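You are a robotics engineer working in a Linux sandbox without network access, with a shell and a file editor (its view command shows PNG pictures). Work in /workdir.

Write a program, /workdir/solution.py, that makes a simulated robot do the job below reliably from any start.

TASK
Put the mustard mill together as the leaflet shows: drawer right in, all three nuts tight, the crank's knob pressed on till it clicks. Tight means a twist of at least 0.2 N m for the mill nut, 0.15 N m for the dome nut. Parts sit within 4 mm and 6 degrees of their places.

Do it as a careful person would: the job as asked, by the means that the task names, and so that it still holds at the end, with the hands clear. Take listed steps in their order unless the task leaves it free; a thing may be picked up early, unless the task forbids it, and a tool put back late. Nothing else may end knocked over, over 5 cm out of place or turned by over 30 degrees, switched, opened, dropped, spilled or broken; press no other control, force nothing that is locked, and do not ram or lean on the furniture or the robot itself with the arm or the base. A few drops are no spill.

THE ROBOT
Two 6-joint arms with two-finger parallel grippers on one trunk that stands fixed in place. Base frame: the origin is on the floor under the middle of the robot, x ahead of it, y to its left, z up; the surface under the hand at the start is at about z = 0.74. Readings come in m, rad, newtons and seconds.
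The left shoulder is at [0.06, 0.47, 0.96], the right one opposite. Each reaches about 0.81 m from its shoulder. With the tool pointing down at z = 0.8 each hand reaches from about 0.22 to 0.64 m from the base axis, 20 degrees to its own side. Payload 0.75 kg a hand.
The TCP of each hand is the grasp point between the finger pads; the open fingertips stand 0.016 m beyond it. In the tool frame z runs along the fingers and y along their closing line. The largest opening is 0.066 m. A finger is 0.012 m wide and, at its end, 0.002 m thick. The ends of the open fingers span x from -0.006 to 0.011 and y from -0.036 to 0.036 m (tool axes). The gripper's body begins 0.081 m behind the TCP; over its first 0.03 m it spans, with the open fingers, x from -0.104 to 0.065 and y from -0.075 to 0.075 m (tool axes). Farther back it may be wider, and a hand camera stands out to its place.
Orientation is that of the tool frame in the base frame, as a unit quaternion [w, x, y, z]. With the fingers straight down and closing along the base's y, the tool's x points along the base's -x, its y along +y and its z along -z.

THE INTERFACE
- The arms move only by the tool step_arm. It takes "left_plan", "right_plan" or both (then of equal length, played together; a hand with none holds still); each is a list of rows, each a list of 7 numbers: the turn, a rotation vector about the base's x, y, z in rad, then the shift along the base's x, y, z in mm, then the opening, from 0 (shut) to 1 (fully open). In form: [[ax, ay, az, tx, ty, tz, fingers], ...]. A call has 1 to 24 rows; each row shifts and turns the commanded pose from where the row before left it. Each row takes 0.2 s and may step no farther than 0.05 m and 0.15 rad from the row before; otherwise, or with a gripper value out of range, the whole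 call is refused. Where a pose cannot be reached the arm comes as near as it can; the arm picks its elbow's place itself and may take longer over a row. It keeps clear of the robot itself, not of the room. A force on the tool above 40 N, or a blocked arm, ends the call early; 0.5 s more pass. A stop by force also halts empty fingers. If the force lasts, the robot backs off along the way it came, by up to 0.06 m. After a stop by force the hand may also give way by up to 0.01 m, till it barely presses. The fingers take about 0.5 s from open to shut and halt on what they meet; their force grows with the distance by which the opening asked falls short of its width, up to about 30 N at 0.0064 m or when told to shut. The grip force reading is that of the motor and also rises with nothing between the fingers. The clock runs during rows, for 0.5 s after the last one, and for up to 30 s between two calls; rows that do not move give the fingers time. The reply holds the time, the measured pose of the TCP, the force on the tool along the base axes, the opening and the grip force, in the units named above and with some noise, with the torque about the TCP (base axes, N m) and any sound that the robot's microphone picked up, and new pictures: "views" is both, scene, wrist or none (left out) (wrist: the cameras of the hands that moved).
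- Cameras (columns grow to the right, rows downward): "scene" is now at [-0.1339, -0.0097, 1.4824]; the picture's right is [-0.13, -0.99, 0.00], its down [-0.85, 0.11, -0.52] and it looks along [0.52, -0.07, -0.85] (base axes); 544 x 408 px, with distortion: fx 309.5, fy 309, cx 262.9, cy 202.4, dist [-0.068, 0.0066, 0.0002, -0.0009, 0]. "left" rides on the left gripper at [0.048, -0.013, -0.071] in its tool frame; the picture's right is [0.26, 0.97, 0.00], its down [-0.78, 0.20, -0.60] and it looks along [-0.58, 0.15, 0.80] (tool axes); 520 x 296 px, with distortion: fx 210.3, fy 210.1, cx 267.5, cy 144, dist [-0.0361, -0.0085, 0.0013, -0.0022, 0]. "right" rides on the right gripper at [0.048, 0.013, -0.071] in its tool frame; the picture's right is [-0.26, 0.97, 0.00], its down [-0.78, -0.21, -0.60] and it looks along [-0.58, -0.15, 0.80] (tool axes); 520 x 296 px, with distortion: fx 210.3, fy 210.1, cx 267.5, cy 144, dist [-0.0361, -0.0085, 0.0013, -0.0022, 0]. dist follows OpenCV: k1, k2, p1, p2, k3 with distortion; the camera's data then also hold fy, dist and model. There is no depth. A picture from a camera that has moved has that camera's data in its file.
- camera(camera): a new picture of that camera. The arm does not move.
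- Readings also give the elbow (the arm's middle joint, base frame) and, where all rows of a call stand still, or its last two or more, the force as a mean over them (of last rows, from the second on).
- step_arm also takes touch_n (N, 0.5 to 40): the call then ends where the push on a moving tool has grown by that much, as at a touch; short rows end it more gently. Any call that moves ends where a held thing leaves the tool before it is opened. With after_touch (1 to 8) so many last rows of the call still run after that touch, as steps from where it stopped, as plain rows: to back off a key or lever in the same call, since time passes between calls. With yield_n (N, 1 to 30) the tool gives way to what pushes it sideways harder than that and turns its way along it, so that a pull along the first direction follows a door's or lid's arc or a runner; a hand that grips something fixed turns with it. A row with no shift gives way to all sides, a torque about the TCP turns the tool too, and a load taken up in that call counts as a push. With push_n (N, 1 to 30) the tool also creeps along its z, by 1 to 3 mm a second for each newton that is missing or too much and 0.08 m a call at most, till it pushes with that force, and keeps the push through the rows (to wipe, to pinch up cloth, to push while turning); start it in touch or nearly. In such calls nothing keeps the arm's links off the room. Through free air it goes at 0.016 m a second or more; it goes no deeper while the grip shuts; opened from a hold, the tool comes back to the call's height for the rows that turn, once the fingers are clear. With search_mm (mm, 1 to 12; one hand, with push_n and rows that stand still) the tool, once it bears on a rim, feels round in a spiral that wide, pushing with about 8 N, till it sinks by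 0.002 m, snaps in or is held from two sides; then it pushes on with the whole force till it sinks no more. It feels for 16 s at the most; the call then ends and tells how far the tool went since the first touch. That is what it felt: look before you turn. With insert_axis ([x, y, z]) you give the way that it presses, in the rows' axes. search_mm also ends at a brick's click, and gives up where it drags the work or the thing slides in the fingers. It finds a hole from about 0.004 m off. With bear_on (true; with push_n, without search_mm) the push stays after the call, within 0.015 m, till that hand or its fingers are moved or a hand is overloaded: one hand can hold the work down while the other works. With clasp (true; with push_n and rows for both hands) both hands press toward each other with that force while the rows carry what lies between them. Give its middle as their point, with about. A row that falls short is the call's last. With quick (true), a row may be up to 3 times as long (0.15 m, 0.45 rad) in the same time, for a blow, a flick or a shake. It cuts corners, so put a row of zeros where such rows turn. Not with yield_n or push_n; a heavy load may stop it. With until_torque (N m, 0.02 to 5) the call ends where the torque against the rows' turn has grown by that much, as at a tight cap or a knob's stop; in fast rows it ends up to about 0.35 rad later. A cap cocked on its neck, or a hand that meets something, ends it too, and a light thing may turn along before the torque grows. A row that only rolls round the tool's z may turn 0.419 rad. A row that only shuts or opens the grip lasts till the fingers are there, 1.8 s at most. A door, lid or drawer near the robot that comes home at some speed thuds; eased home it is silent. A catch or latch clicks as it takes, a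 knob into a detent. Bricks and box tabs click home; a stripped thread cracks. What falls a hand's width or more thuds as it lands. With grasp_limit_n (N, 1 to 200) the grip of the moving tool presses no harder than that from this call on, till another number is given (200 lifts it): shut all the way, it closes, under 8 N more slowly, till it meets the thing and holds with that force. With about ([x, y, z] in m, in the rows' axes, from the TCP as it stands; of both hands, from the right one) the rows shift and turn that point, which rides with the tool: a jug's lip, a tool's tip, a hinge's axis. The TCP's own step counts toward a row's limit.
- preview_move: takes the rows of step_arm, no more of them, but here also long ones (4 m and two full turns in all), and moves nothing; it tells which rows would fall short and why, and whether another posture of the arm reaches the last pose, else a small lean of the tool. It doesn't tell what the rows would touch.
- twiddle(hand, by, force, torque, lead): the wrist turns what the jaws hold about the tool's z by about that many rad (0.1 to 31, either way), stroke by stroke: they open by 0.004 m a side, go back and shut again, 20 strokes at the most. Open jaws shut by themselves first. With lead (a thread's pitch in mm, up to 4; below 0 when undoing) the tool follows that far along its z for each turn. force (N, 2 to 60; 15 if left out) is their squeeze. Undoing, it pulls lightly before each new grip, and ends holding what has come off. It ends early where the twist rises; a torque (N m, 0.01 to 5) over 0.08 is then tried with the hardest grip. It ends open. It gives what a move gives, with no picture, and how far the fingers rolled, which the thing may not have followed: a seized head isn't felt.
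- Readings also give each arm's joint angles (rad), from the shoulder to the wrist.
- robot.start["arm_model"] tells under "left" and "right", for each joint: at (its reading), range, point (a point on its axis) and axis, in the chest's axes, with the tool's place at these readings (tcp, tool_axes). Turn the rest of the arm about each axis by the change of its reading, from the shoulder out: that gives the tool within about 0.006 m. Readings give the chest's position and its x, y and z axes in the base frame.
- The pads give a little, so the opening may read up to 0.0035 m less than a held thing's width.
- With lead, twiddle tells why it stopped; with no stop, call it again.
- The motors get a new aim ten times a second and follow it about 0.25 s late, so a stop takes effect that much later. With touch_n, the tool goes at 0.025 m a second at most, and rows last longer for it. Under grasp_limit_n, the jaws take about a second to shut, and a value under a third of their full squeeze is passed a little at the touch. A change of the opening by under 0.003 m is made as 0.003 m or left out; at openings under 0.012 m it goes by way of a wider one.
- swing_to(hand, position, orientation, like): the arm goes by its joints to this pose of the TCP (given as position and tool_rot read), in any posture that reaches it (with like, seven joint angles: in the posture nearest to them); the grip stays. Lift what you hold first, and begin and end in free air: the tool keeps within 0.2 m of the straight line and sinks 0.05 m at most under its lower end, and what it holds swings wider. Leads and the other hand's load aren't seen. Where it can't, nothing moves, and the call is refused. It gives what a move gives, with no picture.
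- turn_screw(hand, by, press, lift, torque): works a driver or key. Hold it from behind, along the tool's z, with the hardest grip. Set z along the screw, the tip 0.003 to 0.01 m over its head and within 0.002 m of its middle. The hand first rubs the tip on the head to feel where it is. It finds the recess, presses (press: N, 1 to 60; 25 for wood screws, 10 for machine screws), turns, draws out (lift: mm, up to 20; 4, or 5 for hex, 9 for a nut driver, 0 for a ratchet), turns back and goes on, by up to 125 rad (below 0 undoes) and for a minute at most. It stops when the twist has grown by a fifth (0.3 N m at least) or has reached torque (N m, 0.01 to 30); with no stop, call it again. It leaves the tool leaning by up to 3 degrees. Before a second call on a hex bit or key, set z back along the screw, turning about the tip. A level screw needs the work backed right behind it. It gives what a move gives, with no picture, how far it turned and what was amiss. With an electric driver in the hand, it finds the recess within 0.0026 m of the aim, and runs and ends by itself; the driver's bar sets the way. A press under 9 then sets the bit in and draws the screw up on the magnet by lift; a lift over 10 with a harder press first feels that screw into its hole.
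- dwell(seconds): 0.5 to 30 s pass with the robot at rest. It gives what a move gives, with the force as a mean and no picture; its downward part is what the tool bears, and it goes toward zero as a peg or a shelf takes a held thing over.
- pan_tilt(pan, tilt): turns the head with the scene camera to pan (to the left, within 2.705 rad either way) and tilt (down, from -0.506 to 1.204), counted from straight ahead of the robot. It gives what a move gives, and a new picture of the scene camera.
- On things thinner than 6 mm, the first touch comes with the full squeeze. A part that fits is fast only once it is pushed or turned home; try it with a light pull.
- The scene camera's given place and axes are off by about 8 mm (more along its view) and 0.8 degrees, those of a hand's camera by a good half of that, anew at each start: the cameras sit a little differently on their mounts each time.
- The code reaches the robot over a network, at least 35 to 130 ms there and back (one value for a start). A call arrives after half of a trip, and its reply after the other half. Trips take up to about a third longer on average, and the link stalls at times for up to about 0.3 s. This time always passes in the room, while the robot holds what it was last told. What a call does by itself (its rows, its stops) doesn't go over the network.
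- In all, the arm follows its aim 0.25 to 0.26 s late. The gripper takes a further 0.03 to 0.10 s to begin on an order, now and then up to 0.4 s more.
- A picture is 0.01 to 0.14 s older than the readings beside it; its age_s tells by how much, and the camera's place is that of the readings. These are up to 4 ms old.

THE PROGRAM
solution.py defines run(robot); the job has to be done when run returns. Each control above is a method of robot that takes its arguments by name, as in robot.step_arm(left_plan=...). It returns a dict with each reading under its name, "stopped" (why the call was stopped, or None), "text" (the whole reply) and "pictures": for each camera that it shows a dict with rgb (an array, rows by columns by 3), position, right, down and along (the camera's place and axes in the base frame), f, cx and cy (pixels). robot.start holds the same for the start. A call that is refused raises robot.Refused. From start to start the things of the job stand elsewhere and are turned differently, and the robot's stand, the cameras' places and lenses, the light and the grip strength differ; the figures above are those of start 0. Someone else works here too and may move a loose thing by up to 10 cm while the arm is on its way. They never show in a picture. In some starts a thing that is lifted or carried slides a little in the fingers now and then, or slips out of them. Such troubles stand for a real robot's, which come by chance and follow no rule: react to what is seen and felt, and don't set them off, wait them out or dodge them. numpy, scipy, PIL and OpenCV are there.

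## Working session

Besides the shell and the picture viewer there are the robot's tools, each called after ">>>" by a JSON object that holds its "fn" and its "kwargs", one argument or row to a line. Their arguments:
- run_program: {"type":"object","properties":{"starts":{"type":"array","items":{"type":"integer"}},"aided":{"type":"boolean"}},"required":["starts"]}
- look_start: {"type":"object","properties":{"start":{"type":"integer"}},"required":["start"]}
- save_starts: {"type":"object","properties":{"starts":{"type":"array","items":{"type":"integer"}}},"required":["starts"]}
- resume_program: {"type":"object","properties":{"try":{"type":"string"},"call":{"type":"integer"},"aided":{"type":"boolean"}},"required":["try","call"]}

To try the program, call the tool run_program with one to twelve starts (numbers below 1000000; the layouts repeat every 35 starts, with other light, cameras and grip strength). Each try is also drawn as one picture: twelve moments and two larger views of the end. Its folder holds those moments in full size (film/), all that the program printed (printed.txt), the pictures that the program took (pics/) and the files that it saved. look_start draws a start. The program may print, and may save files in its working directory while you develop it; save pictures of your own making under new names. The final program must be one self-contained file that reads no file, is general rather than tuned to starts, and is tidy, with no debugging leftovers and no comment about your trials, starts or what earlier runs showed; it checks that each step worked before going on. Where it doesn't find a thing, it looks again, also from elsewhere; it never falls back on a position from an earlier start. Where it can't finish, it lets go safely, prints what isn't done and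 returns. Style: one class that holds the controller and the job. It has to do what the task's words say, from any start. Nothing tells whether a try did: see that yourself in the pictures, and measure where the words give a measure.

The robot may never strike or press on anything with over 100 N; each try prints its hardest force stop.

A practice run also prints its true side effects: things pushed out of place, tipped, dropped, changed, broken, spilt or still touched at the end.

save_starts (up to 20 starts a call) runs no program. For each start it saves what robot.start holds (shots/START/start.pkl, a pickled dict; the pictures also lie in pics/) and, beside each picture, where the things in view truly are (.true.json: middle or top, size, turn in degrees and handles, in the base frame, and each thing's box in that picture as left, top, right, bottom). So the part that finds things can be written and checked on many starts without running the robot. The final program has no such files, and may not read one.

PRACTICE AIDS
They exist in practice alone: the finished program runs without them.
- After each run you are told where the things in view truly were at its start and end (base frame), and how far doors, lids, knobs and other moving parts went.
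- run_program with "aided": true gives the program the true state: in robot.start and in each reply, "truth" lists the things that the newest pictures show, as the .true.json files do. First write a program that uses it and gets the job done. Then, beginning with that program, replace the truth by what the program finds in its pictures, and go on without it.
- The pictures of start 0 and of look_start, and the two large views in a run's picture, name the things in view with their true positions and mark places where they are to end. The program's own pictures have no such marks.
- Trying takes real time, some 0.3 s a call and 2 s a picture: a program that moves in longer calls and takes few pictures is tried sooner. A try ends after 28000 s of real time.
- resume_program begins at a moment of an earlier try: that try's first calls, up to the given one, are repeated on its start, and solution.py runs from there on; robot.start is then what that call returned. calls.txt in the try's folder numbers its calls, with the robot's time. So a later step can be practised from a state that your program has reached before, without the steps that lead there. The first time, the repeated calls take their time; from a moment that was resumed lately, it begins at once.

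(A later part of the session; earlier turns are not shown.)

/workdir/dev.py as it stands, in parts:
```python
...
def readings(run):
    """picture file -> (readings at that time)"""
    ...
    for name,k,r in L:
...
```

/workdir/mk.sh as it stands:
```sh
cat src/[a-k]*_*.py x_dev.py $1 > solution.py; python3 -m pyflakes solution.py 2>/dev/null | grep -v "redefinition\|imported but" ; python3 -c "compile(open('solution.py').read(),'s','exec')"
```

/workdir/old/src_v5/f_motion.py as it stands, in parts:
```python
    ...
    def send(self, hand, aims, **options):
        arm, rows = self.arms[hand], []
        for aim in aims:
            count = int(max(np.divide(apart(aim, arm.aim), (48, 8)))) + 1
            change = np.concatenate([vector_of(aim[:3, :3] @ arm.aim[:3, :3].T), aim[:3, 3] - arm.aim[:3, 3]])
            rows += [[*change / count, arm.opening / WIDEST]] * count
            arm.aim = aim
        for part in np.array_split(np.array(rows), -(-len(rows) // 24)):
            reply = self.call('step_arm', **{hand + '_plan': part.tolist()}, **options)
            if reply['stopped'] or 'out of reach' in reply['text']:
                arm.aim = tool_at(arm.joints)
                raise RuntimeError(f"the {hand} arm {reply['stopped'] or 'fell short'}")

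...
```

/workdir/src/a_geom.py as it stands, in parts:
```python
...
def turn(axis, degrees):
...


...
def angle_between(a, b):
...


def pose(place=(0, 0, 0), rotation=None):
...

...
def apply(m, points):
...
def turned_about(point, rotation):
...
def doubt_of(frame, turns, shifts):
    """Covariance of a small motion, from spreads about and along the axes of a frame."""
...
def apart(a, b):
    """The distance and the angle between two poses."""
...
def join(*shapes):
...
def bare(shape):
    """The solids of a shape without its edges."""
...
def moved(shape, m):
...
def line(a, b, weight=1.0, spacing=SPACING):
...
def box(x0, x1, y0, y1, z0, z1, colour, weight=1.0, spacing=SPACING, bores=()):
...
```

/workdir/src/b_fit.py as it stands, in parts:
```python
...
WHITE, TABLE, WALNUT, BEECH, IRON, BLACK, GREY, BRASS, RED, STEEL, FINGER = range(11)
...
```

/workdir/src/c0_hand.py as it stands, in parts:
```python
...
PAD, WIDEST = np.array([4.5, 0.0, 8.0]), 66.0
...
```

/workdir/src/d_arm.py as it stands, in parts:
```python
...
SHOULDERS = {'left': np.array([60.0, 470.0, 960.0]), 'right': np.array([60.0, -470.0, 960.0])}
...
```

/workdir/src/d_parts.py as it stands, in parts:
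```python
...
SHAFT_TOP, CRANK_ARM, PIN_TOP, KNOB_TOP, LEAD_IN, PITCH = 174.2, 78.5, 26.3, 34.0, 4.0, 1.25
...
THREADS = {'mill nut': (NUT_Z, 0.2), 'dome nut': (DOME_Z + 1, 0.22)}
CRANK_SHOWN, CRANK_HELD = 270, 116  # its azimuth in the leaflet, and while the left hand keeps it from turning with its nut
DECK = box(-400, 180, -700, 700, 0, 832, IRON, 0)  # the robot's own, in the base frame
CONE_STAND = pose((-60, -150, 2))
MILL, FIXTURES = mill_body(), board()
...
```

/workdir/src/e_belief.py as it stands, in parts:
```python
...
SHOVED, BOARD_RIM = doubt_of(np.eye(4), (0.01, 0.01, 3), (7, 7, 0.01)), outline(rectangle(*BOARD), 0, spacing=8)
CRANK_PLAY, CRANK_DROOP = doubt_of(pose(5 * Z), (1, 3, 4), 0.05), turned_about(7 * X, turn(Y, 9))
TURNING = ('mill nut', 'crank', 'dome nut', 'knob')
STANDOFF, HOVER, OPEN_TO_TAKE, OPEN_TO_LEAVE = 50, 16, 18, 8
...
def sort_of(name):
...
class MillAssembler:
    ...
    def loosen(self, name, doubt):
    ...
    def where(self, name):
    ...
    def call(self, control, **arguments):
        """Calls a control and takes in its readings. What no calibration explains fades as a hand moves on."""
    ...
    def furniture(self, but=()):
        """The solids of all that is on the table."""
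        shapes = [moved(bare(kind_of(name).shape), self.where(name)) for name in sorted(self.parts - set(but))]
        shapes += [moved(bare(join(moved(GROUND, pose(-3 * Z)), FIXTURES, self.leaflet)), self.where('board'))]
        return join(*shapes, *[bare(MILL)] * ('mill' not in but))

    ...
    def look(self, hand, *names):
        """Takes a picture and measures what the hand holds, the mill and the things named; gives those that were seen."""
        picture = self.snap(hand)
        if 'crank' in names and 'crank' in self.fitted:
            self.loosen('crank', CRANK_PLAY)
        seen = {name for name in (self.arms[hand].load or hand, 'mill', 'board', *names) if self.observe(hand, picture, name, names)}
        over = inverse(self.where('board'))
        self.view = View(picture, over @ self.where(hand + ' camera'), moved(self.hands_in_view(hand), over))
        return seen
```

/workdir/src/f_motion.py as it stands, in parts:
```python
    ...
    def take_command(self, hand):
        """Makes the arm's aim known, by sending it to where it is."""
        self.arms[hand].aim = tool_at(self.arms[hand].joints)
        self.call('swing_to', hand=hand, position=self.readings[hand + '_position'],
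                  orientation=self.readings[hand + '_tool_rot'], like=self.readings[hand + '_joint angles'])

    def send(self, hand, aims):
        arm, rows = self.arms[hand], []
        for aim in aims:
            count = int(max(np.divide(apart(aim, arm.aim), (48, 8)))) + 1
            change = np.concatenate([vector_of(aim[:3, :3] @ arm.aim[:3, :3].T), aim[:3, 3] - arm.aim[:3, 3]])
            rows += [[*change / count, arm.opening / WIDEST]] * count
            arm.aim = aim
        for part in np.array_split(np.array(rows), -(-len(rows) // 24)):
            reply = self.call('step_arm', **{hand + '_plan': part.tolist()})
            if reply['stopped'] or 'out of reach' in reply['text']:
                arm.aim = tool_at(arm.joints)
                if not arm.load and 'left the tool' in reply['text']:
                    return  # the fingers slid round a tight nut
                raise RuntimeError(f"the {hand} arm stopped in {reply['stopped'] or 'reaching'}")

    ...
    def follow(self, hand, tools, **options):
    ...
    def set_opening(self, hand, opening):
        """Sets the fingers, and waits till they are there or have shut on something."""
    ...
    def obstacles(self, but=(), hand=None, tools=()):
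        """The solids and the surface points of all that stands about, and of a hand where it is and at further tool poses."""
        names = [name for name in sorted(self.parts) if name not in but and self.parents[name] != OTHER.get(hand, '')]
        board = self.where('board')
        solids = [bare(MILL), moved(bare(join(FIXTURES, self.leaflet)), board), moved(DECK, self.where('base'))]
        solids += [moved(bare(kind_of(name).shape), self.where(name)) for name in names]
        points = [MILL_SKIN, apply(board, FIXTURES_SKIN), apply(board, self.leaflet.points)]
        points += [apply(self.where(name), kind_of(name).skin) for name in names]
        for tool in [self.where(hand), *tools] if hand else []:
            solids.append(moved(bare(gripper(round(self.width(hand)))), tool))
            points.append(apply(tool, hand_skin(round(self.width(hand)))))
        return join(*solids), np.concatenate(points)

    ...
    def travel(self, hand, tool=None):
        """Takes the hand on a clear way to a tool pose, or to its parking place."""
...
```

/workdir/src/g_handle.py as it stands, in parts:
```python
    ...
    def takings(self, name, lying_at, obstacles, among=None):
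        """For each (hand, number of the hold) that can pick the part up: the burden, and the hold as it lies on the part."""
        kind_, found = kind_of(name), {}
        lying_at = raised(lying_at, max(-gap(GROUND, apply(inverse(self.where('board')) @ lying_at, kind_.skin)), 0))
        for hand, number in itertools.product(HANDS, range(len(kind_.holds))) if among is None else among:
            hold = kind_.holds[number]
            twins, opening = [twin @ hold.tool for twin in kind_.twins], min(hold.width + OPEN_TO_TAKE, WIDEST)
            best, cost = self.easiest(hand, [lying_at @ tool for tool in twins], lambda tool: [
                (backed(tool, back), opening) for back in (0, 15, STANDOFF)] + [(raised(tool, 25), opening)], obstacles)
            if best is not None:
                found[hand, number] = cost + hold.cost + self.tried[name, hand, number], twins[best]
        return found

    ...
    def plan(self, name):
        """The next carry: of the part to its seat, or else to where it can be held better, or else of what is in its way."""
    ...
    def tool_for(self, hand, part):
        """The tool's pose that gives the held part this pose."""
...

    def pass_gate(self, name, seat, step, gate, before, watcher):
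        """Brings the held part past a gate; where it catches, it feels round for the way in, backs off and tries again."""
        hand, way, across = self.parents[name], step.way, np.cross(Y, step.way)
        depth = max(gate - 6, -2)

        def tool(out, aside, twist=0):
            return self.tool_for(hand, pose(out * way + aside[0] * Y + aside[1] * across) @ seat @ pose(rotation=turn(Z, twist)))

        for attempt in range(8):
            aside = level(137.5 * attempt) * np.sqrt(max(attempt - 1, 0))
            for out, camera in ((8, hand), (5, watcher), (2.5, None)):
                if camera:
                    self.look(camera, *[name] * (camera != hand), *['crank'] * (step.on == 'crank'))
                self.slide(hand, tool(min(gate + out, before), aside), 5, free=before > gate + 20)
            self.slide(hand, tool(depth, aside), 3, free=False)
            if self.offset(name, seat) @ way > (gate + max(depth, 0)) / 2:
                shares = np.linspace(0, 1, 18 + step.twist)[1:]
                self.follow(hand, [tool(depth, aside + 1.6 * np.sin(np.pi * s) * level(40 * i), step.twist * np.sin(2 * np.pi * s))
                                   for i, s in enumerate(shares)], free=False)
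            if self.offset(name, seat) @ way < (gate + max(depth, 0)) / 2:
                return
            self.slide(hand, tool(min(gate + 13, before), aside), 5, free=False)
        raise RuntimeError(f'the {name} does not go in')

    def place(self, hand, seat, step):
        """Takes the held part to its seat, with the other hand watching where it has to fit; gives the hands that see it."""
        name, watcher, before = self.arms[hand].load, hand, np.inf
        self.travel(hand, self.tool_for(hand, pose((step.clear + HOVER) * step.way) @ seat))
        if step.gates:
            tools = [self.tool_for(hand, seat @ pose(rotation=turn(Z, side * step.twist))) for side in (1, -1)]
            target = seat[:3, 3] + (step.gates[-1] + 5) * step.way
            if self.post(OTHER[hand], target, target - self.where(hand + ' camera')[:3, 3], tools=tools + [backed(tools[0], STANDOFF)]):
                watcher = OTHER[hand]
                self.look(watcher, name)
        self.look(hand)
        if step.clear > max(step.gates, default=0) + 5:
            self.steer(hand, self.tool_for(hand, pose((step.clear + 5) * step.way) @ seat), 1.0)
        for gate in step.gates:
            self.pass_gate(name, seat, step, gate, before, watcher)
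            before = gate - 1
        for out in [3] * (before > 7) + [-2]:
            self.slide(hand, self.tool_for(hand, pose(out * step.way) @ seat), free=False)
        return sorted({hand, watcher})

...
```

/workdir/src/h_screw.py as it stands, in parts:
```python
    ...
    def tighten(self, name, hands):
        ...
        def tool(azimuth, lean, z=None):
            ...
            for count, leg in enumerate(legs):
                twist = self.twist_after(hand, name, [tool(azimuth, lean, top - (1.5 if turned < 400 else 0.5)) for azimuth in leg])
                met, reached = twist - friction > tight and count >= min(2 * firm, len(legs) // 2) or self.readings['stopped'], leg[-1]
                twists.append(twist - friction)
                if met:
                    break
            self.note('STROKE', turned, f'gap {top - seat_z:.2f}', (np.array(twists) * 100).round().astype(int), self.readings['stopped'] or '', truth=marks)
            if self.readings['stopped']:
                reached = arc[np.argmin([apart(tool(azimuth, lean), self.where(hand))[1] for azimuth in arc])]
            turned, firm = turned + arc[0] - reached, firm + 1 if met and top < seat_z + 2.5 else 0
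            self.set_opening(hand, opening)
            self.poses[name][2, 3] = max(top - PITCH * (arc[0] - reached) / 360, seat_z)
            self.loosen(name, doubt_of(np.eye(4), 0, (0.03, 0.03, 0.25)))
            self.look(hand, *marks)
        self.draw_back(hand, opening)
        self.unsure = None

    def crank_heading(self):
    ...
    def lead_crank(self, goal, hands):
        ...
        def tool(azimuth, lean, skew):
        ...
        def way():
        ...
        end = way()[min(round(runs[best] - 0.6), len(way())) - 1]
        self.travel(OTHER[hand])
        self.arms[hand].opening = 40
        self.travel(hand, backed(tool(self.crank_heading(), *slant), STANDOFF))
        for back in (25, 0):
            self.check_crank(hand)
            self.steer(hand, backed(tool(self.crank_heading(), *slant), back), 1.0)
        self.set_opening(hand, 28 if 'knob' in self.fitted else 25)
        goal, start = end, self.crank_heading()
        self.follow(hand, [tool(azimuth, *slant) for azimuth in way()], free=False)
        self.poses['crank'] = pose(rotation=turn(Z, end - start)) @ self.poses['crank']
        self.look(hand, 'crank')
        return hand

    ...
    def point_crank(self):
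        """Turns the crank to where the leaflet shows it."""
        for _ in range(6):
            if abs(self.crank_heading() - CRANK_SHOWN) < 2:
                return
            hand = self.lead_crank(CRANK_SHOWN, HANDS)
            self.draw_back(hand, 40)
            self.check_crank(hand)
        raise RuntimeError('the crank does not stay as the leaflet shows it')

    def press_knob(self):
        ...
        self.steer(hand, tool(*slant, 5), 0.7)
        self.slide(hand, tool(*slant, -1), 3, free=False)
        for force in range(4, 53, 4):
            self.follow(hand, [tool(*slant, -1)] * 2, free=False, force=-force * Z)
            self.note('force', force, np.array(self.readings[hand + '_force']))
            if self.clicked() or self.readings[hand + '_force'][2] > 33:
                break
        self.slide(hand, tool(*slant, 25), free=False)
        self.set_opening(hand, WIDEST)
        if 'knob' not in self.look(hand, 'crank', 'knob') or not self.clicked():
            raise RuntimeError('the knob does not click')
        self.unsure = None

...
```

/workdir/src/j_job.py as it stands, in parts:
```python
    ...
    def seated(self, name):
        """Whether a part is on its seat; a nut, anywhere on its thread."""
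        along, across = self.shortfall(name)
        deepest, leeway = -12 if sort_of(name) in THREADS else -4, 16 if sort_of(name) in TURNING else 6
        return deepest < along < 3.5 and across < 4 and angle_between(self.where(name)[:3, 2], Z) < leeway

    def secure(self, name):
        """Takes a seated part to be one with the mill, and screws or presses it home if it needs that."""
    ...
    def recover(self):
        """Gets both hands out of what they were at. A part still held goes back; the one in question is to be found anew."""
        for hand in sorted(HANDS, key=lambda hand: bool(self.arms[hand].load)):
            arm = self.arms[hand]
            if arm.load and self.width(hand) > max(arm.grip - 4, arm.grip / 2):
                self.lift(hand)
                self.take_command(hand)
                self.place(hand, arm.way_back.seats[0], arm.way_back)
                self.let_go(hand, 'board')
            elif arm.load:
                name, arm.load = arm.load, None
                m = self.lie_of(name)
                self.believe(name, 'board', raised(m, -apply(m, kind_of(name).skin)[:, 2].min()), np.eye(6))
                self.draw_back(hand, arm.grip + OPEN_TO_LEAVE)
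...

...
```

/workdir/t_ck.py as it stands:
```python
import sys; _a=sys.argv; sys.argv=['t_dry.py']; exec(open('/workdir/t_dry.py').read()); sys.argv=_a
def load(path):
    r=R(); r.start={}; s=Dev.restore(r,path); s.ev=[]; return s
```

```bash
cd /workdir && grep -h "MOVED crank" runs/037_start*/log.txt | sed 's/  */ /g' | cut -c1-170; echo; awk '/PLAN crank/{f=1} f' runs/037_start32/log.txt | grep -v "^.*   at\|look" | head -50 | sed 's/  */ /g' | cut -c1-190
```

```text
[937 1563s] MOVED crank: true [-21. 33. 160.] yaw 122.0 tilt 13 | believed [-22.1 33. 160.7] tilt 13.2 yaw 122 [3.4 0.4]
[971 1636s] MOVED crank: true [-28. 30. 161.] yaw 134.0 tilt 9 | believed [-27.4 29.5 161.9] tilt 9.8 yaw 134 [2. 0.1]
[914 1561s] MOVED crank: true [-195. 182. 13.] yaw 91.0 tilt 0 | believed [-195.2 180.5 14.5] tilt 2.2 yaw 90 [-153.2 242.1]
[950 1611s] MOVED crank: true [-31. 21. 166.] yaw 150.0 tilt 0 | believed [-31.4 19.5 166.8] tilt 1.0 yaw 150 [1. 1.3]
[979 1700s] MOVED crank: true [-25. 33. 161.] yaw 129.0 tilt 9 | believed [-24.8 30.6 161.9] tilt 9.4 yaw 129 [1.9 0.9]
[1029 1696s] MOVED crank: true [-21. 34. 160.] yaw 124.0 tilt 12 | believed [-22.1 33.7 161.2] tilt 12.4 yaw 123 [3.3 1.1]
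[1058 1792s] MOVED crank: true [-24. 28. 161.] yaw 132.0 tilt 9 | believed [-24. 27.6 161.9] tilt 8.8 yaw 131 [1.6 1.1]
[859 1478s] MOVED crank: true [-23. 35. 159.] yaw 125.0 tilt 16 | believed [-25.4 33.7 168.7] tilt 3.5 yaw 127 [4.1 2.7]
[949 1657s] MOVED crank: true [-23. 33. 161.] yaw 127.0 tilt 9 | believed [-23.6 32.2 167.2] tilt 2.0 yaw 128 [1.9 1.1]
[992 1727s] MOVED crank: true [-22. 32. 164.] yaw 122.0 tilt 3 | believed [-22.4 34.4 165.1] tilt 2.8 yaw 122 [0.6 1.2]
[873 1544s] MOVED crank: true [-31. 22. 159.] yaw 142.0 tilt 16 | believed [-30.8 22.7 159.8] tilt 16.3 yaw 142 [4.6 1.1]
[908 1599s] MOVED crank: true [-20. 32. 160.] yaw 122.0 tilt 12 | believed [-20. 31.9 162.2] tilt 10.7 yaw 122 [3.1 0.6]
[879 1400s] MOVED crank: true [-193. 90. 13.] yaw 91.0 tilt 0 | believed [-193.4 88.9 13.1] tilt 0.5 yaw 90 [-153.5 201.2]
[914 1457s] MOVED crank: true [-22. 33. 161.] yaw 124.0 tilt 10 | believed [-22. 32.8 161.3] tilt 10.5 yaw 124 [2. 0.5]

[822 1422s] PLAN crank left mill [ 0. 0. 153.2] cost 4.3 pick az 48 lean 30 place az -50 lean 25
[832 1436s] width 13.299999999999999
[838 1451s] post True right az 90 lean 61 back 84
[840 1451s] JUMP crank 0.7
[853 1472s] PASSED crank 9 calls 9
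[859 1478s] MOVED crank: true [-23. 35. 159.] yaw 125.0 tilt 16 | believed [-25.4 33.7 168.7] tilt 3.5 yaw 127 [4.1 2.7]
[859 1478s] CHECKPOINT moved859 call 859 shots 201 cpu 156
[859 1478s] PLAN crank left mill [ 0. 0. 153.2] cost 1.0 pick az -49 lean 38 place az -50 lean 35
[868 1494s] TROUBLE the crank is not where it was ['put_on:1861', 'move:2009', 'move:1507', 'pick:1418']
[910 1605s] FINDS crank 0.96 [-23 34 160] t16 y125 || true [-23. 35. 159.] yaw 125.0 tilt 16 
[910 1605s] INSPECT crank
[911 1612s] post True left az -59 lean 15 back 51
[913 1615s] post True left az -45 lean 15 back 51
[914 1615s] FINDS crank 0.93 [-24 35 163] t13 y125 | 0.60 [-25 36 163] t3 y126 || true [-23. 35. 159.] yaw 125.0 tilt 16 
[914 1615s] FINDS crank 0.93 [-24 35 163] t13 y125 || true [-23. 35. 159.] yaw 125.0 tilt 16 
[914 1615s] CHECKPOINT found914 call 914 shots 218 cpu 177
[914 1615s] PLAN crank left mill [ 0. 0. 153.2] cost 2.5 pick az -56 lean 38 place az -50 lean 25
[926 1630s] width 13.299999999999999
[931 1642s] post True right az 90 lean 60 back 91
[943 1651s] PASSED crank 9 calls 6
[949 1657s] MOVED crank: true [-23. 33. 161.] yaw 127.0 tilt 9 | believed [-23.6 32.2 167.2] tilt 2.0 yaw 128 [1.9 1.1]
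[949 1657s] CHECKPOINT moved949 call 949 shots 227 cpu 182
[949 1657s] CHECKPOINT crank call 949 shots 227 cpu 182
[949 1657s] PLAN dome nut right mill [ 0. 0. 170.2] cost 3.6 pick az 135 lean 25 place az 45 lean 25
[961 1676s] width 25.4
[967 1691s] post True left az -90 lean 60 back 133
[975 1697s] PASSED dome nut 4 calls 6
[980 1702s] MOVED dome nut: true [ 0. 2. 179.] yaw 163.0 tilt 0 | believed [ 0.8 1. 179.2] tilt 0.3 yaw 45 [-0.3 0.6]
[980 1702s] CHECKPOINT moved980 call 980 shots 236 cpu 187
[980 1702s] LEAD ('left', 70, 0) 5.807310552995289 5
[1009 1747s] friction right 30 115 -10 0.12549654896664572
[1018 1762s] STROKE 0 gap 6.33 [5] dome nut: true [ -1. 1. 179.] yaw 32.0 tilt 1 crank: true [-15. 38. 161.] yaw 111.0 tilt 10 
[1029 1779s] STROKE 125 gap 6.18 [9] dome nut: true [ 2. 2. 178.] yaw -87.0 tilt 1 crank: true [-14. 39. 160.] yaw 113.0 tilt 11 
[1037 1793s] STROKE 250 gap 6.01 [7] dome nut: true [ 1. 2. 178.] yaw 149.0 tilt 1 crank: true [-14. 39. 159.] yaw 112.0 tilt 12 
[1048 1809s] STROKE 375 gap 5.60 [9] dome nut: true [ -1. 1. 178.] yaw 26.0 tilt 1 crank: true [-14. 38. 160.] yaw 111.0 tilt 12 
[1057 1824s] STROKE 500 gap 5.30 [9] dome nut: true [ 0. 1. 177.] yaw -96.0 tilt 0 crank: true [-14. 38. 159.] yaw 111.0 tilt 12 
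[1065 1838s] STROKE 625 gap 4.85 [12] dome nut: true [ -1. 1. 177.] yaw 141.0 tilt 1 crank: true [-15. 38. 159.] yaw 110.0 tilt 12 
[1074 1852s] STROKE 750 gap 4.64 [8] dome nut: true [ 0. 1. 177.] yaw 18.0 tilt 0 crank: true [-14. 38. 160.] yaw 111.0 tilt 11 
[1083 1867s] STROKE 875 gap 4.23 [8] dome nut: true [ 1. 1. 176.] yaw -106.0 tilt 0 crank: true [-14. 38. 160.] yaw 112.0 tilt 10 
[1092 1882s] STROKE 1000 gap 4.12 [11] dome nut: true [ 0. 2. 176.] yaw 127.0 tilt 0 crank: true [-14. 39. 161.] yaw 111.0 tilt 9 
[1102 1898s] STROKE 1125 gap 3.65 [7] dome nut: true [ 0. 2. 176.] yaw 3.0 tilt 0 crank: true [-14. 38. 161.] yaw 111.0 tilt 8 
[1113 1914s] STROKE 1250 gap 3.28 [11] dome nut: true [ 0. 1. 175.] yaw -117.0 tilt 0 crank: true [-14. 38. 162.] yaw 111.0 tilt 7 
[1124 1930s] STROKE 1375 gap 2.89 [14] dome nut: true [ 0. 2. 175.] yaw 123.0 tilt 1 crank: true [-14. 38. 162.] yaw 111.0 tilt 7 
[1135 1946s] STROKE 1500 gap 2.58 [4] dome nut: true [ -1. 1. 175.] yaw 1.0 tilt 1 crank: true [-14. 38. 163.] yaw 110.0 tilt 6 
[1146 1963s] STROKE 1625 gap 2.45 [15] dome nut: true [ -1. 2. 176.] yaw -118.0 tilt 1 crank: true [-13. 39. 165.] yaw 108.0 tilt 4 
[1154 1977s] STROKE 1750 gap 1.99 [7] dome nut: true [ 1. 2. 174.] yaw 122.0 tilt 0 crank: true [-13. 39. 164.] yaw 110.0 tilt 3 
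[1163 1992s] STROKE 1875 gap 1.91 [7] dome nut: true [ 0. 1. 174.] yaw 2.0 tilt 0 crank: true [-13. 38. 165.] yaw 110.0 tilt 2 
[1174 2008s] STROKE 2000 gap 1.68 [6] dome nut: true [ 0. 2. 173.] yaw -118.0 tilt 0 crank: true [-13. 38. 165.] yaw 110.0 tilt 1 
[1184 2024s] STROKE 2125 gap 1.51 [24] dome nut: true [ 0. 2. 173.] yaw 124.0 tilt 0 crank: true [-12. 39. 166.] yaw 109.0 tilt 0 
[1195 2036s] STROKE 2250 gap 1.08 [17 30] dome nut: true [ -1. 1. 173.] yaw 114.0 tilt 1 crank: true [-11. 38. 166.] yaw 106.0 tilt 1 
```

```bash
cd /workdir && grep -n -B12 -A3 "mill nut 2 is not where it was" runs/037_start1/log.txt | sed 's/  */ /g' | cut -c1-200; grep -h "TROUBLE" runs/037_start*/log.txt | sed 's/^\[[^]]*\] //; s/ \[.*//' | cut -c1-90 | sort | uniq -c | sort -rn
```

```text
398-[602 1043s] look r right 0.94/144 0.1mm 0.1d; mill 0.68/320 1.4mm 0.8d; mill nut 1 0.73/89 0.1mm 0.1d
399-[617 1058s] STROKE 2125 gap 0.39 [ 13 15 15 9 4 -12 2 4 0 7 21] mill nut 1: true [ 0. -54. 142.] yaw -86.0 tilt 0 
400-[619 1059s] look r right 0.95/147 0.0mm 0.1d; mill 0.70/310 1.3mm 1.1d; mill nut 1 0.83/85 1.2mm 0.2d
401-[621 1063s] look r right 0.96/143 0.1mm 0.0d; mill 0.67/320 0.7mm 0.5d; mill nut 1 0.74/90 0.3mm 0.1d
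402-[624 1066s] STROKE 2235 gap -0.01 [30] mill nut 1: true [ 0. -54. 142.] yaw -94.0 tilt 0 
403-[626 1067s] look r right 0.98/147 0.1mm 0.0d; mill 0.65/368 0.5mm 0.2d; mill nut 1 0.69/89 0.2mm 0.0d
404-[628 1069s] look r right 0.93/143 0.1mm 0.1d; mill 0.67/316 0.4mm 0.2d; mill nut 1 0.66/88 0.3mm 0.0d
405-[634 1074s] STROKE 2245 gap 0.08 [35] mill nut 1: true [ 0. -54. 142.] yaw -99.0 tilt 0 
406-[636 1075s] look r right 0.97/137 0.1mm 0.1d; mill 0.64/371 0.4mm 0.2d; mill nut 1 0.75/81 0.2mm 0.0d
407-[638 1079s] CHECKPOINT millnut1 call 638 shots 171 cpu 119
408-[638 1079s] PLAN mill nut 2 right mill [ 0. 54.3 142.5] cost 5.8 pick az 77 lean 45 place az 30 lean 45
409-[640 1083s] look r right 0.82/149 0.2mm 0.1d; mill 0.70/459 1.1mm 0.3d; mill nut 2! 0.23/57 2.4mm 0.7d
410:[640 1083s] TROUBLE the mill nut 2 is not where it was ['put_on:1861', 'move:2009', 'move:1507', 'pick:1418']
411-[646 1098s] look r right 0.91/151 0.1mm 0.1d; mill 0.71/516 1.8mm 0.5d; board 0.95/38 0.6mm 0.3d
412-[648 1102s] look r right 0.94/151 0.1mm 0.1d; mill 0.69/626 1.1mm 0.3d; board 0.95/46 0.3mm 0.2d
413-[650 1105s] look r right 0.86/151 0.1mm 0.1d; mill 0.66/631 0.8mm 0.1d; board 0.98/34 0.7mm 0.3d
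     13 TROUBLE it found no way there; nothing moved
      7 TROUBLE the right arm has no clear way
      6 TROUBLE the crank is not where it was
      3 TROUBLE the crank does not stay as the leaflet shows it
      2 TROUBLE the knob does not click
      2 TROUBLE the grip missed the mill nut 2
      2 TROUBLE the grip missed the mill nut 1
      2 TROUBLE the grip missed the dome nut
      1 TROUBLE the right arm stopped in stopped in row 6 (right hand): the held thing left the to
      1 TROUBLE the right arm stopped in stopped in row 5 (right hand): the held thing left the to
      1 TROUBLE the right arm stopped in stopped in row 14 (right hand): the held thing left the t
      1 TROUBLE the right arm stopped in reaching
      1 TROUBLE the mill nut 2 is not where it was
      1 TROUBLE the left arm stopped in stopped in row 5 (left hand): the held thing left the tool
      1 TROUBLE the left arm stopped in stopped in row 3 (left hand): the held thing left the tool
      1 TROUBLE the knob does not go in
      1 TROUBLE the drawer is not where it was
```

```bash
cd /workdir && cp -r src old/src_v7 && python3 - <<'EOF'
import re
def sub(path, a, b, n=1):
    s=open(path).read(); assert s.count(a)>=1, (path,a); open(path,'w').write(s.replace(a,b) if n==0 else s.replace(a,b,n))
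# the robot's own body
sub('src/d_parts.py', "DECK = box(-400, 180, -700, 700, 0, 832, IRON, 0)  # the robot's own, in the base frame\n",
"""TRUNK = join(box(-400, 184, -700, 700, 0, 836, IRON, 0), line((184, -700, 836), (184, 700, 836), spacing=10),  # in the base frame
             *(box(x - 64, x + 64, y - 64, y + 64, 836, 1060, IRON, spacing=16) for x, y, _ in SHOULDERS.values()))
""")
sub('src/f_motion.py', """        board = self.where('board')
        solids = [bare(MILL), moved(bare(join(FIXTURES, self.leaflet)), board), moved(DECK, self.where('base'))]
""", """        board, trunk = self.where('board'), moved(TRUNK, self.where('base'))
        solids = [bare(MILL), moved(bare(join(FIXTURES, self.leaflet)), board), bare(trunk)]
""")
sub('src/f_motion.py', "apply(board, self.leaflet.points)]", "apply(board, self.leaflet.points), trunk.points]")
sub('src/e_belief.py', '''        """The solids of all that is on the table."""
''', '''        """The solids of the table, of all that is on it, and of the robot's trunk."""
''')
sub('src/e_belief.py', "        return join(*shapes, *[bare(MILL)] * ('mill' not in but))", "        return join(*shapes, moved(bare(TRUNK), self.where('base')), *[bare(MILL)] * ('mill' not in but))")
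sub('src/f_motion.py', """        self.call('swing_to', hand=hand, position=self.readings[hand + '_position'],
                  orientation=self.readings[hand + '_tool_rot'], like=self.readings[hand + '_joint angles'])
""", """        with contextlib.suppress(self.robot.Refused):
            self.call('swing_to', hand=hand, position=self.readings[hand + '_position'],
                      orientation=self.readings[hand + '_tool_rot'], like=self.readings[hand + '_joint angles'])
""")
sub('src/f_motion.py', """f"the {hand} arm stopped in {reply['stopped'] or 'reaching'}")""", """f"the {hand} arm {reply['stopped'] or 'fell short'}")""")
sub('src/g_handle.py', "self.tried[name, hand, number], twins", "3 * self.tried[name, hand, number], twins")
EOF
cat t_plan.py | head -40; grep -n "TROUBLE\|PLAN\|REPLY" runs/037_start20/log.txt | sed 's/  */ /g' | cut -c1-260 | head -20
```

```text
import sys,pickle,time,glob,json
exec(open('/workdir/solution.py').read().replace("open('log.txt', 'w')","open('/dev/null','w')"))
class R: pass
def setup(k):
    r=R(); r.start=pickle.load(open(f'shots/{k}/start.pkl','rb'))
    T=json.load(open(glob.glob(f'shots/{k}/pics/*scene.true.json')[0])); T=T if isinstance(T,list) else T['things']
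    r.start['truth']=T; s=Dev(r); s.believe('base','board',pose(-s.axis),np.eye(6))
    for o in T:
        c=np.array(o['centre'])*1000-s.axis
        if 'leaflet' in o['name']: s.leaflet=moved(LEAFLET,pose(c*(1,1,0),turn(Z,o['yaw']+90)))
        if o['name'] not in TRUTH_NAMES: continue
        name=TRUTH_NAMES[o['name']]
        if name in ('pillar','mill nut'): name+=' 2' if name+' 1' in s.parts else ' 1'
        Rm=turn(Z,o['yaw']+(90 if name in ('drawer','bridge') else 0)); opts=[Rm]; K=kind_of(name)
        if o['tilt']>30: opts=[Rm@turn(X,o['tilt'])]
        elif o['tilt']: opts=[Rm@turn(a,g*o['tilt']) for a in (Y,X) for g in (-1,1)]
        gs=[pose(c,q)@pose(-K.middle) for q in opts]
        s.parts.add(name); s.believe(name,'board',max(gs,key=lambda g:min(apply(g,K.skin)[:,2].min(),gap(FIXTURES,apply(g,K.skin)))),np.eye(6))
    for h in HANDS: s.arms[h].joints=PARKED.copy(); s.poses[h+' joints']=tool_at(PARKED)
    return s
if sys.argv[0].endswith('t_plan.py'):
  for k in map(int,sys.argv[1:]):
    s=setup(k); out=[]; t0=time.time()
    for sort in STEPS:
        for i in range(7):
            names=[n for n in PARTS if sort_of(n)==sort and n not in s.fitted and n in s.parts]
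            if not names: break
            c=cheapest(s.plan(n) for n in names)
            if not c: out.append(sort+':NONE'); name=names[0]; m=s.step_for(name).seats[0]; fin=True
            else:
                name,m,fin=c.name,c.seat,c.step.on!='board'
                out.append(f'{name[:2]}:{c.hand[0]}{c.cost:.0f}'+('' if fin else f'>({m[0,3]:.0f},{m[1,3]:.0f})'))
            if fin and sort=='mill nut': m=raised(m,NUT_Z-m[2,3])
            s.believe(name,None,m,np.eye(6))
            if fin: s.fitted.append(name)
        if sort=='dome nut': s.believe('crank',None,pose(CRANK_Z*Z,turn(Z,270)),np.eye(6))
    print(k,s.axis[:2].astype(int),' '.join(out),f'{time.time()-t0:.0f}s',flush=True)
106:[106 304s] REPLY {'right hand out of reach, approached as far as the arm can': "row 14 (row 14: the arm would meet the robot's body; short by 0.001 m and 0.087 rad)"}
107:[106 304s] TROUBLE the right arm stopped in reaching ['put_on:1851', 'find_parts:1994', 'find_parts:1812', 'inspect:2005', 'inspect:1780', 'post:2017', 'post:1443']
108:[108 305s] TROUBLE it found no way there; nothing moved ['recover:1880', 'take_command:1127', '_answer:54']
109:[110 306s] TROUBLE it found no way there; nothing moved ['recover:1880', 'take_command:1127', '_answer:54']
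110:[112 306s] TROUBLE it found no way there; nothing moved ['recover:1880', 'take_command:1127', '_answer:54']
111:[114 307s] TROUBLE it found no way there; nothing moved ['recover:1880', 'take_command:1127', '_answer:54']
112:[116 308s] TROUBLE it found no way there; nothing moved ['recover:1880', 'take_command:1127', '_answer:54']
113:[118 309s] TROUBLE it found no way there; nothing moved ['recover:1880', 'take_command:1127', '_answer:54']
114:[120 310s] TROUBLE it found no way there; nothing moved ['recover:1880', 'take_command:1127', '_answer:54']
115:[122 310s] TROUBLE it found no way there; nothing moved ['recover:1880', 'take_command:1127', '_answer:54']
116:[124 311s] TROUBLE it found no way there; nothing moved ['recover:1880', 'take_command:1127', '_answer:54']
117:[126 312s] TROUBLE it found no way there; nothing moved ['recover:1880', 'take_command:1127', '_answer:54']
118:[128 313s] TROUBLE it found no way there; nothing moved ['recover:1880', 'take_command:1127', '_answer:54']
119:[130 314s] TROUBLE it found no way there; nothing moved ['recover:1880', 'take_command:1127', '_answer:54']
120:[132 315s] TROUBLE it found no way there; nothing moved ['recover:1880', 'take_command:1127', '_answer:54']
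```

```bash
cd /workdir && python3 - <<'EOF'
def sub(path, a, b, n=1):
    s=open(path).read(); assert s.count(a)>=1, (path,a); open(path,'w').write(s.replace(a,b) if n==0 else s.replace(a,b,n))
sub('src/j_job.py', """            self.take_command(hand)
            self.travel(hand)
        self.parts.discard""", """            self.take_command(hand)
            self.travel(hand)
            self.take_command(hand)
        self.parts.discard""")
sub('src/j_job.py', """        deepest, leeway = -12 if sort_of(name) in THREADS else -4, 16 if sort_of(name) in TURNING else 6
        return deepest < along < 3.5 and across < 4 and angle_between(self.where(name)[:3, 2], Z) < leeway
""", """        deepest = -12 if sort_of(name) in THREADS else -4
        highest, tilt = (6.5, 22) if name == 'crank' else (3.5, 16 if sort_of(name) in TURNING else 6)
        return deepest < along < highest and across < 4 and angle_between(self.where(name)[:3, 2], Z) < tilt
""")
sub('src/j_job.py', '"""Whether a part is on its seat; a nut, anywhere on its thread."""', '"""Whether a part is on its seat; a nut, anywhere on its thread; the crank droops till its nut is on."""')
# the lead
sub('src/h_screw.py', """        goal, start = end, self.crank_heading()
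        self.follow(hand, [tool(azimuth, *slant) for azimuth in way()], free=False)
        self.poses['crank'] = pose(rotation=turn(Z, end - start)) @ self.poses['crank']
""", """        goal = end + np.sign(end - self.crank_heading())
        self.follow(hand, [tool(azimuth, *slant) for azimuth in way()], free=False)
        reached = min(way(), key=lambda azimuth: apart(tool(azimuth, *slant), self.where(hand))[0])
        self.poses['crank'] = pose(rotation=turn(Z, reached - self.crank_heading())) @ self.poses['crank']
""")
sub('src/h_screw.py', "reached = arc[np.argmin([apart(tool(azimuth, lean), self.where(hand))[1] for azimuth in arc])]", "reached = min(arc, key=lambda azimuth: apart(tool(azimuth, lean), self.where(hand))[1])")
sub('src/h_screw.py', "CRANK_SHOWN) < 2:", "CRANK_SHOWN) < 3:")
sub('src/h_screw.py', """        self.set_opening(hand, WIDEST)
        if 'knob' not in self.look(hand, 'crank', 'knob') or""", """        self.set_opening(hand, WIDEST)
        self.loosen('knob', doubt_of(np.eye(4), 1, (0.5, 0.5, 2)))
        if 'knob' not in self.look(hand, 'crank', 'knob') or""")
# the knob's seat goes with the crank
sub('src/e_belief.py', "self.loosen('crank', CRANK_PLAY)", "self.loosen('crank', CRANK_SWING if 'dome nut' in self.done else CRANK_PLAY)")
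sub('src/e_belief.py', "CRANK_PLAY, CRANK_DROOP = doubt_of(pose(5 * Z), (1, 3, 4), 0.05), turned_about(7 * X, turn(Y, 9))\n",
 "CRANK_PLAY, CRANK_SWING = doubt_of(pose(5 * Z), (1, 3, 4), 0.05), doubt_of(np.eye(4), (0.2, 0.3, 4), 0.05)\nCRANK_DROOP = turned_about(7 * X, turn(Y, 9))\n")
sub('src/g_handle.py', """    def pass_gate(self, name, seat, step, gate, before, watcher):
""", """    def kept_up(self, seat, step):
        \"\"\"A seat as it is now: one on the crank swings along with that.\"\"\"
        return pose(apply(self.where('crank'), (CRANK_ARM, 0, 10)), seat[:3, :3]) if step.on == 'crank' else seat

    def pass_gate(self, name, seat, step, gate, before, watcher):
""")
sub('src/g_handle.py', """                    self.look(camera, *[name] * (camera != hand), *['crank'] * (step.on == 'crank'))
""", """                    self.look(camera, *[name] * (camera != hand), *['crank'] * (step.on == 'crank'))
                    seat = self.kept_up(seat, step)
""")
sub('src/g_handle.py', "self.tool_for(hand, pose(out * step.way) @ seat), free=False)", "self.tool_for(hand, pose(out * step.way) @ self.kept_up(seat, step)), free=False)")
EOF
sh mk.sh f1.py; cat > t_x.py <<'EOF'
exec(open('/workdir/t_ck.py').read())
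s=load('runs/037_start30/ck_moved285.pkl'); 
print(s.fitted, s.done, s.where('pillar 2').round(1))
s.secure('pillar 1'); t=time.time(); c=s.plan('pillar 2'); print(c, time.time()-t)
EOF
OMP_NUM_THREADS=1 python3 t_x.py; grep -n "TROUBLE\|PLAN\|REPLY\|FINDS pillar\|CHECKP" runs/037_start30/log.txt | sed 's/  */ /g' | cut -c1-200 | sed -n '10,50p'
```

```text
['drawer', 'ring', 'cone', 'hopper'] ['drawer', 'ring', 'cone', 'hopper'] [[   0.6   -0.1    0.8   86.1]
 [   0.1    1.     0.  -160.3]
 [  -0.8    0.1    0.7   -1.2]
 [   0.     0.     0.     1. ]]
Carry(cost=np.float64(10.997529718449321), name='pillar 2', hand='right', number=13, taken=array([[ -0. ,   0. ,   1. , -11.5],
       [  0. ,   1. ,   0. ,   0. ],
       [ -1. ,   0. ,  -0. ,  52.5],
       [  0. ,   0. ,   0. ,   1. ]]), seat=array([[   0. ,   -1. ,    0. , -195.7],
       [   0. ,    0. ,    1. ,  -29.1],
       [  -1. ,    0. ,    0. ,    8.7],
       [   0. ,    0. ,    0. ,    1. ]]), step=Step(seats=[array([[   0. ,   -1. ,    0. , -195.7],
       [   0. ,    0. ,    1. ,  -29.1],
       [  -1. ,    0. ,    0. ,    8.7],
       [   0. ,    0. ,    0. ,    1. ]])], way=array([0., 0., 1.]), clear=0, gates=(), twist=0, on='board')) 9.547600507736206
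91:[100 231s] CHECKPOINT moved100 call 100 shots 37 cpu 50
92:[100 231s] PLAN cone right board [ -60.2 -149.7 2. ] cost 21.6 pick az 76 lean 15 place az 45 lean 15
112:[129 266s] CHECKPOINT moved129 call 129 shots 46 cpu 54
113:[129 266s] PLAN drawer left mill [-50.3 0. 12.2] cost 2.4 pick az -0 lean 40 place az 0 lean 40
132:[155 303s] CHECKPOINT moved155 call 155 shots 53 cpu 57
133:[155 303s] CHECKPOINT drawer call 155 shots 53 cpu 57
134:[155 303s] PLAN ring right mill [ 0. 0. 59.3] cost 3.8 pick az 44 lean 50 place az 15 lean 50
154:[187 353s] CHECKPOINT moved187 call 187 shots 62 cpu 60
155:[187 353s] CHECKPOINT ring call 187 shots 62 cpu 60
156:[187 353s] PLAN cone right mill [ 0. 0. 51.2] cost 1.3 pick az 91 lean 45 place az 15 lean 45
180:[221 406s] CHECKPOINT moved221 call 221 shots 71 cpu 63
181:[221 406s] CHECKPOINT cone call 221 shots 71 cpu 63
182:[221 406s] PLAN hopper left mill [ 0. 0. 66.7] cost 1.7 pick az -8 lean 38 place az -53 lean 39
207:[257 463s] CHECKPOINT moved257 call 257 shots 80 cpu 67
208:[257 463s] CHECKPOINT hopper call 257 shots 80 cpu 67
209:[257 463s] PLAN pillar 1 right mill [ 0. -54.3 67.1] cost 3.8 pick az 44 lean 45 place az 90 lean 45
230:[285 508s] CHECKPOINT moved285 call 285 shots 89 cpu 71
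231:[285 508s] CHECKPOINT pillar1 call 285 shots 89 cpu 71
232:[285 508s] PLAN pillar 2 right board [-195.7 149.7 -0. ] cost 15.6 pick az 8 lean 41 place az 75 lean 90
238:[299 538s] TROUBLE the right arm has no clear way ['put_on:1861', 'move:2009', 'move:1508', 'place:1473', 'travel:1268', 'route:1258']
254:[328 598s] FINDS pillar 2 0.91 [ 110 -160 18] t56 y2 | 0.71 [ 115 -157 1] t90 y-177 | 0.58 [ 29 -70 9] t90 y180 || true [ 111. -159. 17.] yaw -16.0 tilt 50 
260:[333 613s] FINDS pillar 2 0.88 [ 108 -161 19] t54 y2 | 0.81 [ 108 -160 19] t60 y5 || true [ 111. -159. 17.] yaw -16.0 tilt 50 
261:[333 613s] FINDS pillar 2 0.87 [ 108 -161 19] t54 y2 || true [ 111. -159. 17.] yaw -16.0 tilt 50 
262:[333 613s] CHECKPOINT found333 call 333 shots 101 cpu 88
263:[333 613s] PLAN pillar 2 right board [-195.1 149.5 -0. ] cost 17.1 pick az 22 lean 38 place az 75 lean 90
270:[347 638s] TROUBLE the right arm has no clear way ['put_on:1861', 'move:2009', 'move:1508', 'place:1473', 'travel:1268', 'route:1258']
286:[379 703s] FINDS pillar 2 0.93 [ 111 -160 16] t55 y3 | 0.74 [ 118 -155 1] t90 y-168 | 0.68 [ 31 -70 9] t90 y-180 || true [ 112. -159. 16.] yaw -16.0 tilt 54 
292:[385 718s] FINDS pillar 2 0.88 [ 113 -159 15] t54 y2 | 0.84 [ 109 -162 18] t57 y4 | 0.76 [ 108 -162 19] t65 y8 || true [ 112. -159. 16.] yaw -16.0 tilt 54 
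293:[385 718s] FINDS pillar 2 0.88 [ 111 -160 16] t56 y3 || true [ 112. -159. 16.] yaw -16.0 tilt 54 
294:[385 718s] CHECKPOINT found385 call 385 shots 114 cpu 106
295:[385 718s] PLAN pillar 2 right board [-194.9 149.6 -0. ] cost 18.4 pick az 27 lean 36 place az 75 lean 90
301:[395 739s] TROUBLE the right arm has no clear way ['put_on:1861', 'move:2009', 'move:1508', 'place:1473', 'travel:1268', 'route:1258']
315:[425 804s] FINDS pillar 2 0.94 [ 111 -159 14] t57 y3 | 0.74 [ 116 -158 1] t90 y-177 | 0.65 [ 31 -69 8] t90 y-180 || true [ 111. -159. 14.] yaw -25.0 tilt 59 
321:[430 817s] FINDS pillar 2 0.91 [ 110 -159 14] t58 y2 || true [ 111. -159. 14.] yaw -25.0 tilt 59 
322:[430 817s] FINDS pillar 2 0.91 [ 110 -159 14] t58 y2 || true [ 111. -159. 14.] yaw -25.0 tilt 59 
323:[430 817s] CHECKPOINT found430 call 430 shots 127 cpu 124
324:[430 817s] PLAN pillar 2 right board [-195. 149.4 -0. ] cost 19.7 pick az 6 lean 33 place az 75 lean 90
330:[444 839s] TROUBLE the right arm has no clear way ['put_on:1861', 'move:2009', 'move:1508', 'place:1473', 'travel:1268', 'route:1258']
346:[480 914s] FINDS pillar 2 1.05 [ 111 -157 14] t121 y-178 | 0.70 [ 31 -70 8] t90 y-180 | 0.67 [ 13 -70 9] t90 y-0 || true [ 111. -157. 14.] yaw -25.0 tilt 59 
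352:[486 932s] FINDS pillar 2 1.03 [ 111 -158 14] t123 y-179 || true [ 111. -157. 14.] yaw -25.0 tilt 59 
353:[486 932s] FINDS pillar 2 1.03 [ 111 -158 14] t123 y-179 || true [ 111. -157. 14.] yaw -25.0 tilt 59 
```

```bash
cd /workdir && export OMP_NUM_THREADS=1 && (python3 t_dry.py $(seq 0 2 34) > dry_a.txt 2>&1 &  python3 t_dry.py $(seq 1 2 33) > dry_b.txt 2>&1; wait); cat dry_a.txt dry_b.txt | sort -n | cut -c1-220
```

```text
0 [510 -67] 3672 arc r15:150|arc l45:105|lead l70,0:6/5|arc r25:125|lead l45,0:18/40|lead r45,-30:18/24|lead r45,0:9/8|press r[30, 15]:2.7 25s OK
1 [560 -17] 3554 nopost drawer|arc r50:125|arc l50:110|lead l70,0:6/5|arc r50:95|lead l45,0:20/40|lead r45,-15:23/22|press r[30, 25]:4.6 23s OK
2 [ 510 -117] 3655 arc r0:150|arc r25:135|lead l45,0:6/5|arc r45:95|lead l45,0:15/40|lead r45,-30:19/27|lead r45,0:11/10|press r[285, 0]:1.4 27s OK
3 [510 -67] 3688 arc r15:150|arc l45:105|lead l70,0:6/5|arc r25:125|lead l45,0:18/40|lead r45,-30:18/24|lead r45,0:9/8|press r[30, 15]:2.7 26s OK
4 [560 -17] 3558 nopost drawer|arc r50:125|arc l50:110|lead l70,0:8/7|arc r50:95|lead l45,0:20/40|lead r45,-15:23/22|press r[30, 25]:4.6 24s OK
5 [560 -17] 3531 arc r50:125|arc l50:110|lead l70,0:9/8|arc r50:95|lead l45,0:20/40|lead r45,-15:23/22|press r[30, 25]:4.6 23s OK
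6 [ 460 -117] 3654 nopost drawer|arc r0:150|arc r15:150|lead l70,0:3/2|arc r0:150|lead r45,30:20/40|lead r70,30:15/22|lead r45,0:10/9|press r[30, 0]:0.8 32s OK
7 [510 -17] 3637 arc r40:150|arc l45:135|lead l70,0:6/5|arc r50:115|lead l45,0:21/40|lead r45,-15:22/21|press r[45, 15]:3.5 30s OK
8 [560 -17] 3537 nopost drawer|arc r50:125|arc l50:110|lead l70,0:9/8|arc r50:95|lead l45,0:20/40|lead r45,-15:23/22|press r[30, 25]:4.6 24s OK
9 [560 -17] 3537 arc r50:125|arc l50:110|lead l70,0:6/5|arc r50:95|lead l45,0:20/40|lead r45,-15:23/22|press r[30, 25]:4.6 23s OK
10 [560 -17] 3668 nopost drawer|arc r50:125|arc l50:110|lead l70,0:9/8|arc r50:95|lead l45,0:20/40|lead r45,-15:23/22|press r[30, 25]:4.6 28s OK
11 [ 510 -117] 4093 arc r0:150|arc r25:135|lead l45,0:11/10|arc r45:95|lead l45,0:15/40|lead r45,-30:19/27|lead r45,0:11/10|press r[285, 0]:1.4 33s OK
12 [ 510 -117] 3807 arc r0:150|arc r25:135|lead l45,15:4/3|arc r45:90|lead l45,0:14/40|lead r45,-30:20/28|lead r45,0:11/10|press r[285, 0]:1.4 32s OK
13 [510 -67] 3531 arc r15:150|arc l45:105|lead l70,0:6/5|arc r25:125|lead l45,0:18/40|lead r45,-30:18/24|lead r45,0:9/8|press r[30, 15]:2.7 27s OK
14 [560 -17] 3665 arc r50:125|arc l50:110|lead l70,0:9/8|arc r50:95|lead l45,0:20/40|lead r45,-15:23/22|press r[30, 25]:4.6 23s OK
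15 [560 -17] 3737 arc r50:125|arc l50:110|lead l70,0:6/5|arc r50:95|lead l45,0:20/40|lead r45,-15:23/22|press r[30, 25]:4.6 24s OK
16 [ 510 -167] 3914 arc r0:150|arc r15:150|lead l45,-15:9/10|arc r45:100|lead r45,30:17/39|lead r70,30:15/24|lead r45,0:12/11|press r[30, 0]:1.0 33s OK
17 [560 -17] 3506 arc r50:125|arc l50:110|lead l70,0:6/5|arc r50:95|lead l45,0:20/40|lead r45,-15:23/22|press r[30, 25]:4.6 25s OK
18 [560 -17] 3505 nopost drawer|arc r50:125|arc l50:110|lead l70,0:6/5|arc r50:95|lead l45,0:20/40|lead r45,-15:23/22|press r[30, 25]:4.6 24s OK
19 [560 -17] 3538 nopost drawer|arc r50:125|arc l50:110|lead l70,0:9/8|arc r50:95|lead l45,0:20/40|lead r45,-15:23/22|press r[30, 25]:4.6 23s OK
20 [ 410 -167] 3636 arc r0:150|arc r0:150|nopost crank|lead l45,0:11/10|arc r35:135|lead r45,15:23/40|lead r70,15:13/19|lead r70,-15:9/8|press r[30, 0]:0.7 34s OK
21 [560 -17] 3767 arc r50:125|arc l50:110|lead l70,0:9/8|arc r50:95|lead l45,0:20/40|lead r45,-15:23/22|press r[30, 25]:4.6 33s OK
22 [560 -17] 3518 arc r50:125|arc l50:110|lead l70,0:9/8|arc r50:95|lead l45,0:20/40|lead r45,-15:23/22|press r[30, 25]:4.6 26s OK
23 [560 -17] 3558 nopost drawer|arc r50:125|arc l50:110|lead l70,0:9/8|arc r50:95|lead l45,0:20/40|lead r45,-15:23/22|press r[30, 25]:4.6 23s OK
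24 [510 -67] 3707 arc r15:150|arc l45:105|lead l70,0:6/5|arc r25:125|lead l45,0:18/40|lead r45,-30:18/24|lead r45,0:9/8|press r[30, 15]:2.7 27s OK
25 [560 -17] 3509 nopost drawer|arc r50:125|arc l50:110|lead l70,0:9/8|arc r50:95|lead l45,0:20/40|lead r45,-15:23/22|press r[30, 25]:4.6 27s OK
26 [560 -67] 3660 arc r30:140|arc l50:80|lead l45,0:6/5|arc r50:80|lead l45,0:16/40|lead r45,0:27/26|press r[30, 25]:3.8 19s OK
27 [560 -17] 3740 arc r50:125|arc l50:110|lead l70,0:9/8|arc r50:95|lead l45,0:20/40|lead r45,-15:23/22|press r[30, 25]:4.6 25s OK
28 [560 -17] 3736 nopost drawer|arc r50:125|arc l50:110|lead l70,0:9/8|arc r50:95|lead l45,0:20/40|lead r45,-15:23/22|press r[30, 25]:4.6 23s OK
29 [560 -67] 3669 arc r30:140|arc l50:80|lead l45,0:6/5|arc r50:80|lead l45,0:16/40|lead r45,0:27/26|press r[30, 25]:3.8 21s OK
30 [560 -17] 3735 nopost drawer|arc r50:125|arc l50:110|lead l70,0:9/8|arc r50:95|lead l45,0:20/40|lead r45,-15:23/22|press r[30, 25]:4.6 24s OK
31 [ 510 -167] 3917 arc r0:150|arc r15:150|lead l45,-15:9/10|arc r45:100|lead r45,30:17/39|lead r70,30:15/24|lead r45,0:12/11|press r[30, 0]:1.0 26s OK
32 [460 -17] 3495 arc r0:150|arc l25:150|lead l45,30:11/10|arc r35:80|lead l45,0:22/40|lead r45,-30:15/20|lead r45,0:8/7|press r[255, 0]:2.4 23s OK
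33 [560 -17] 3666 arc r50:125|arc l50:110|lead l70,0:9/8|arc r50:95|lead l45,0:20/40|lead r45,-15:23/22|press r[30, 25]:4.6 22s OK
34 [560 -17] 3614 arc r50:125|arc l50:110|lead l70,0:9/8|arc r50:95|lead l45,0:20/40|lead r45,-15:23/22|press r[30, 25]:4.6 18s OK
```

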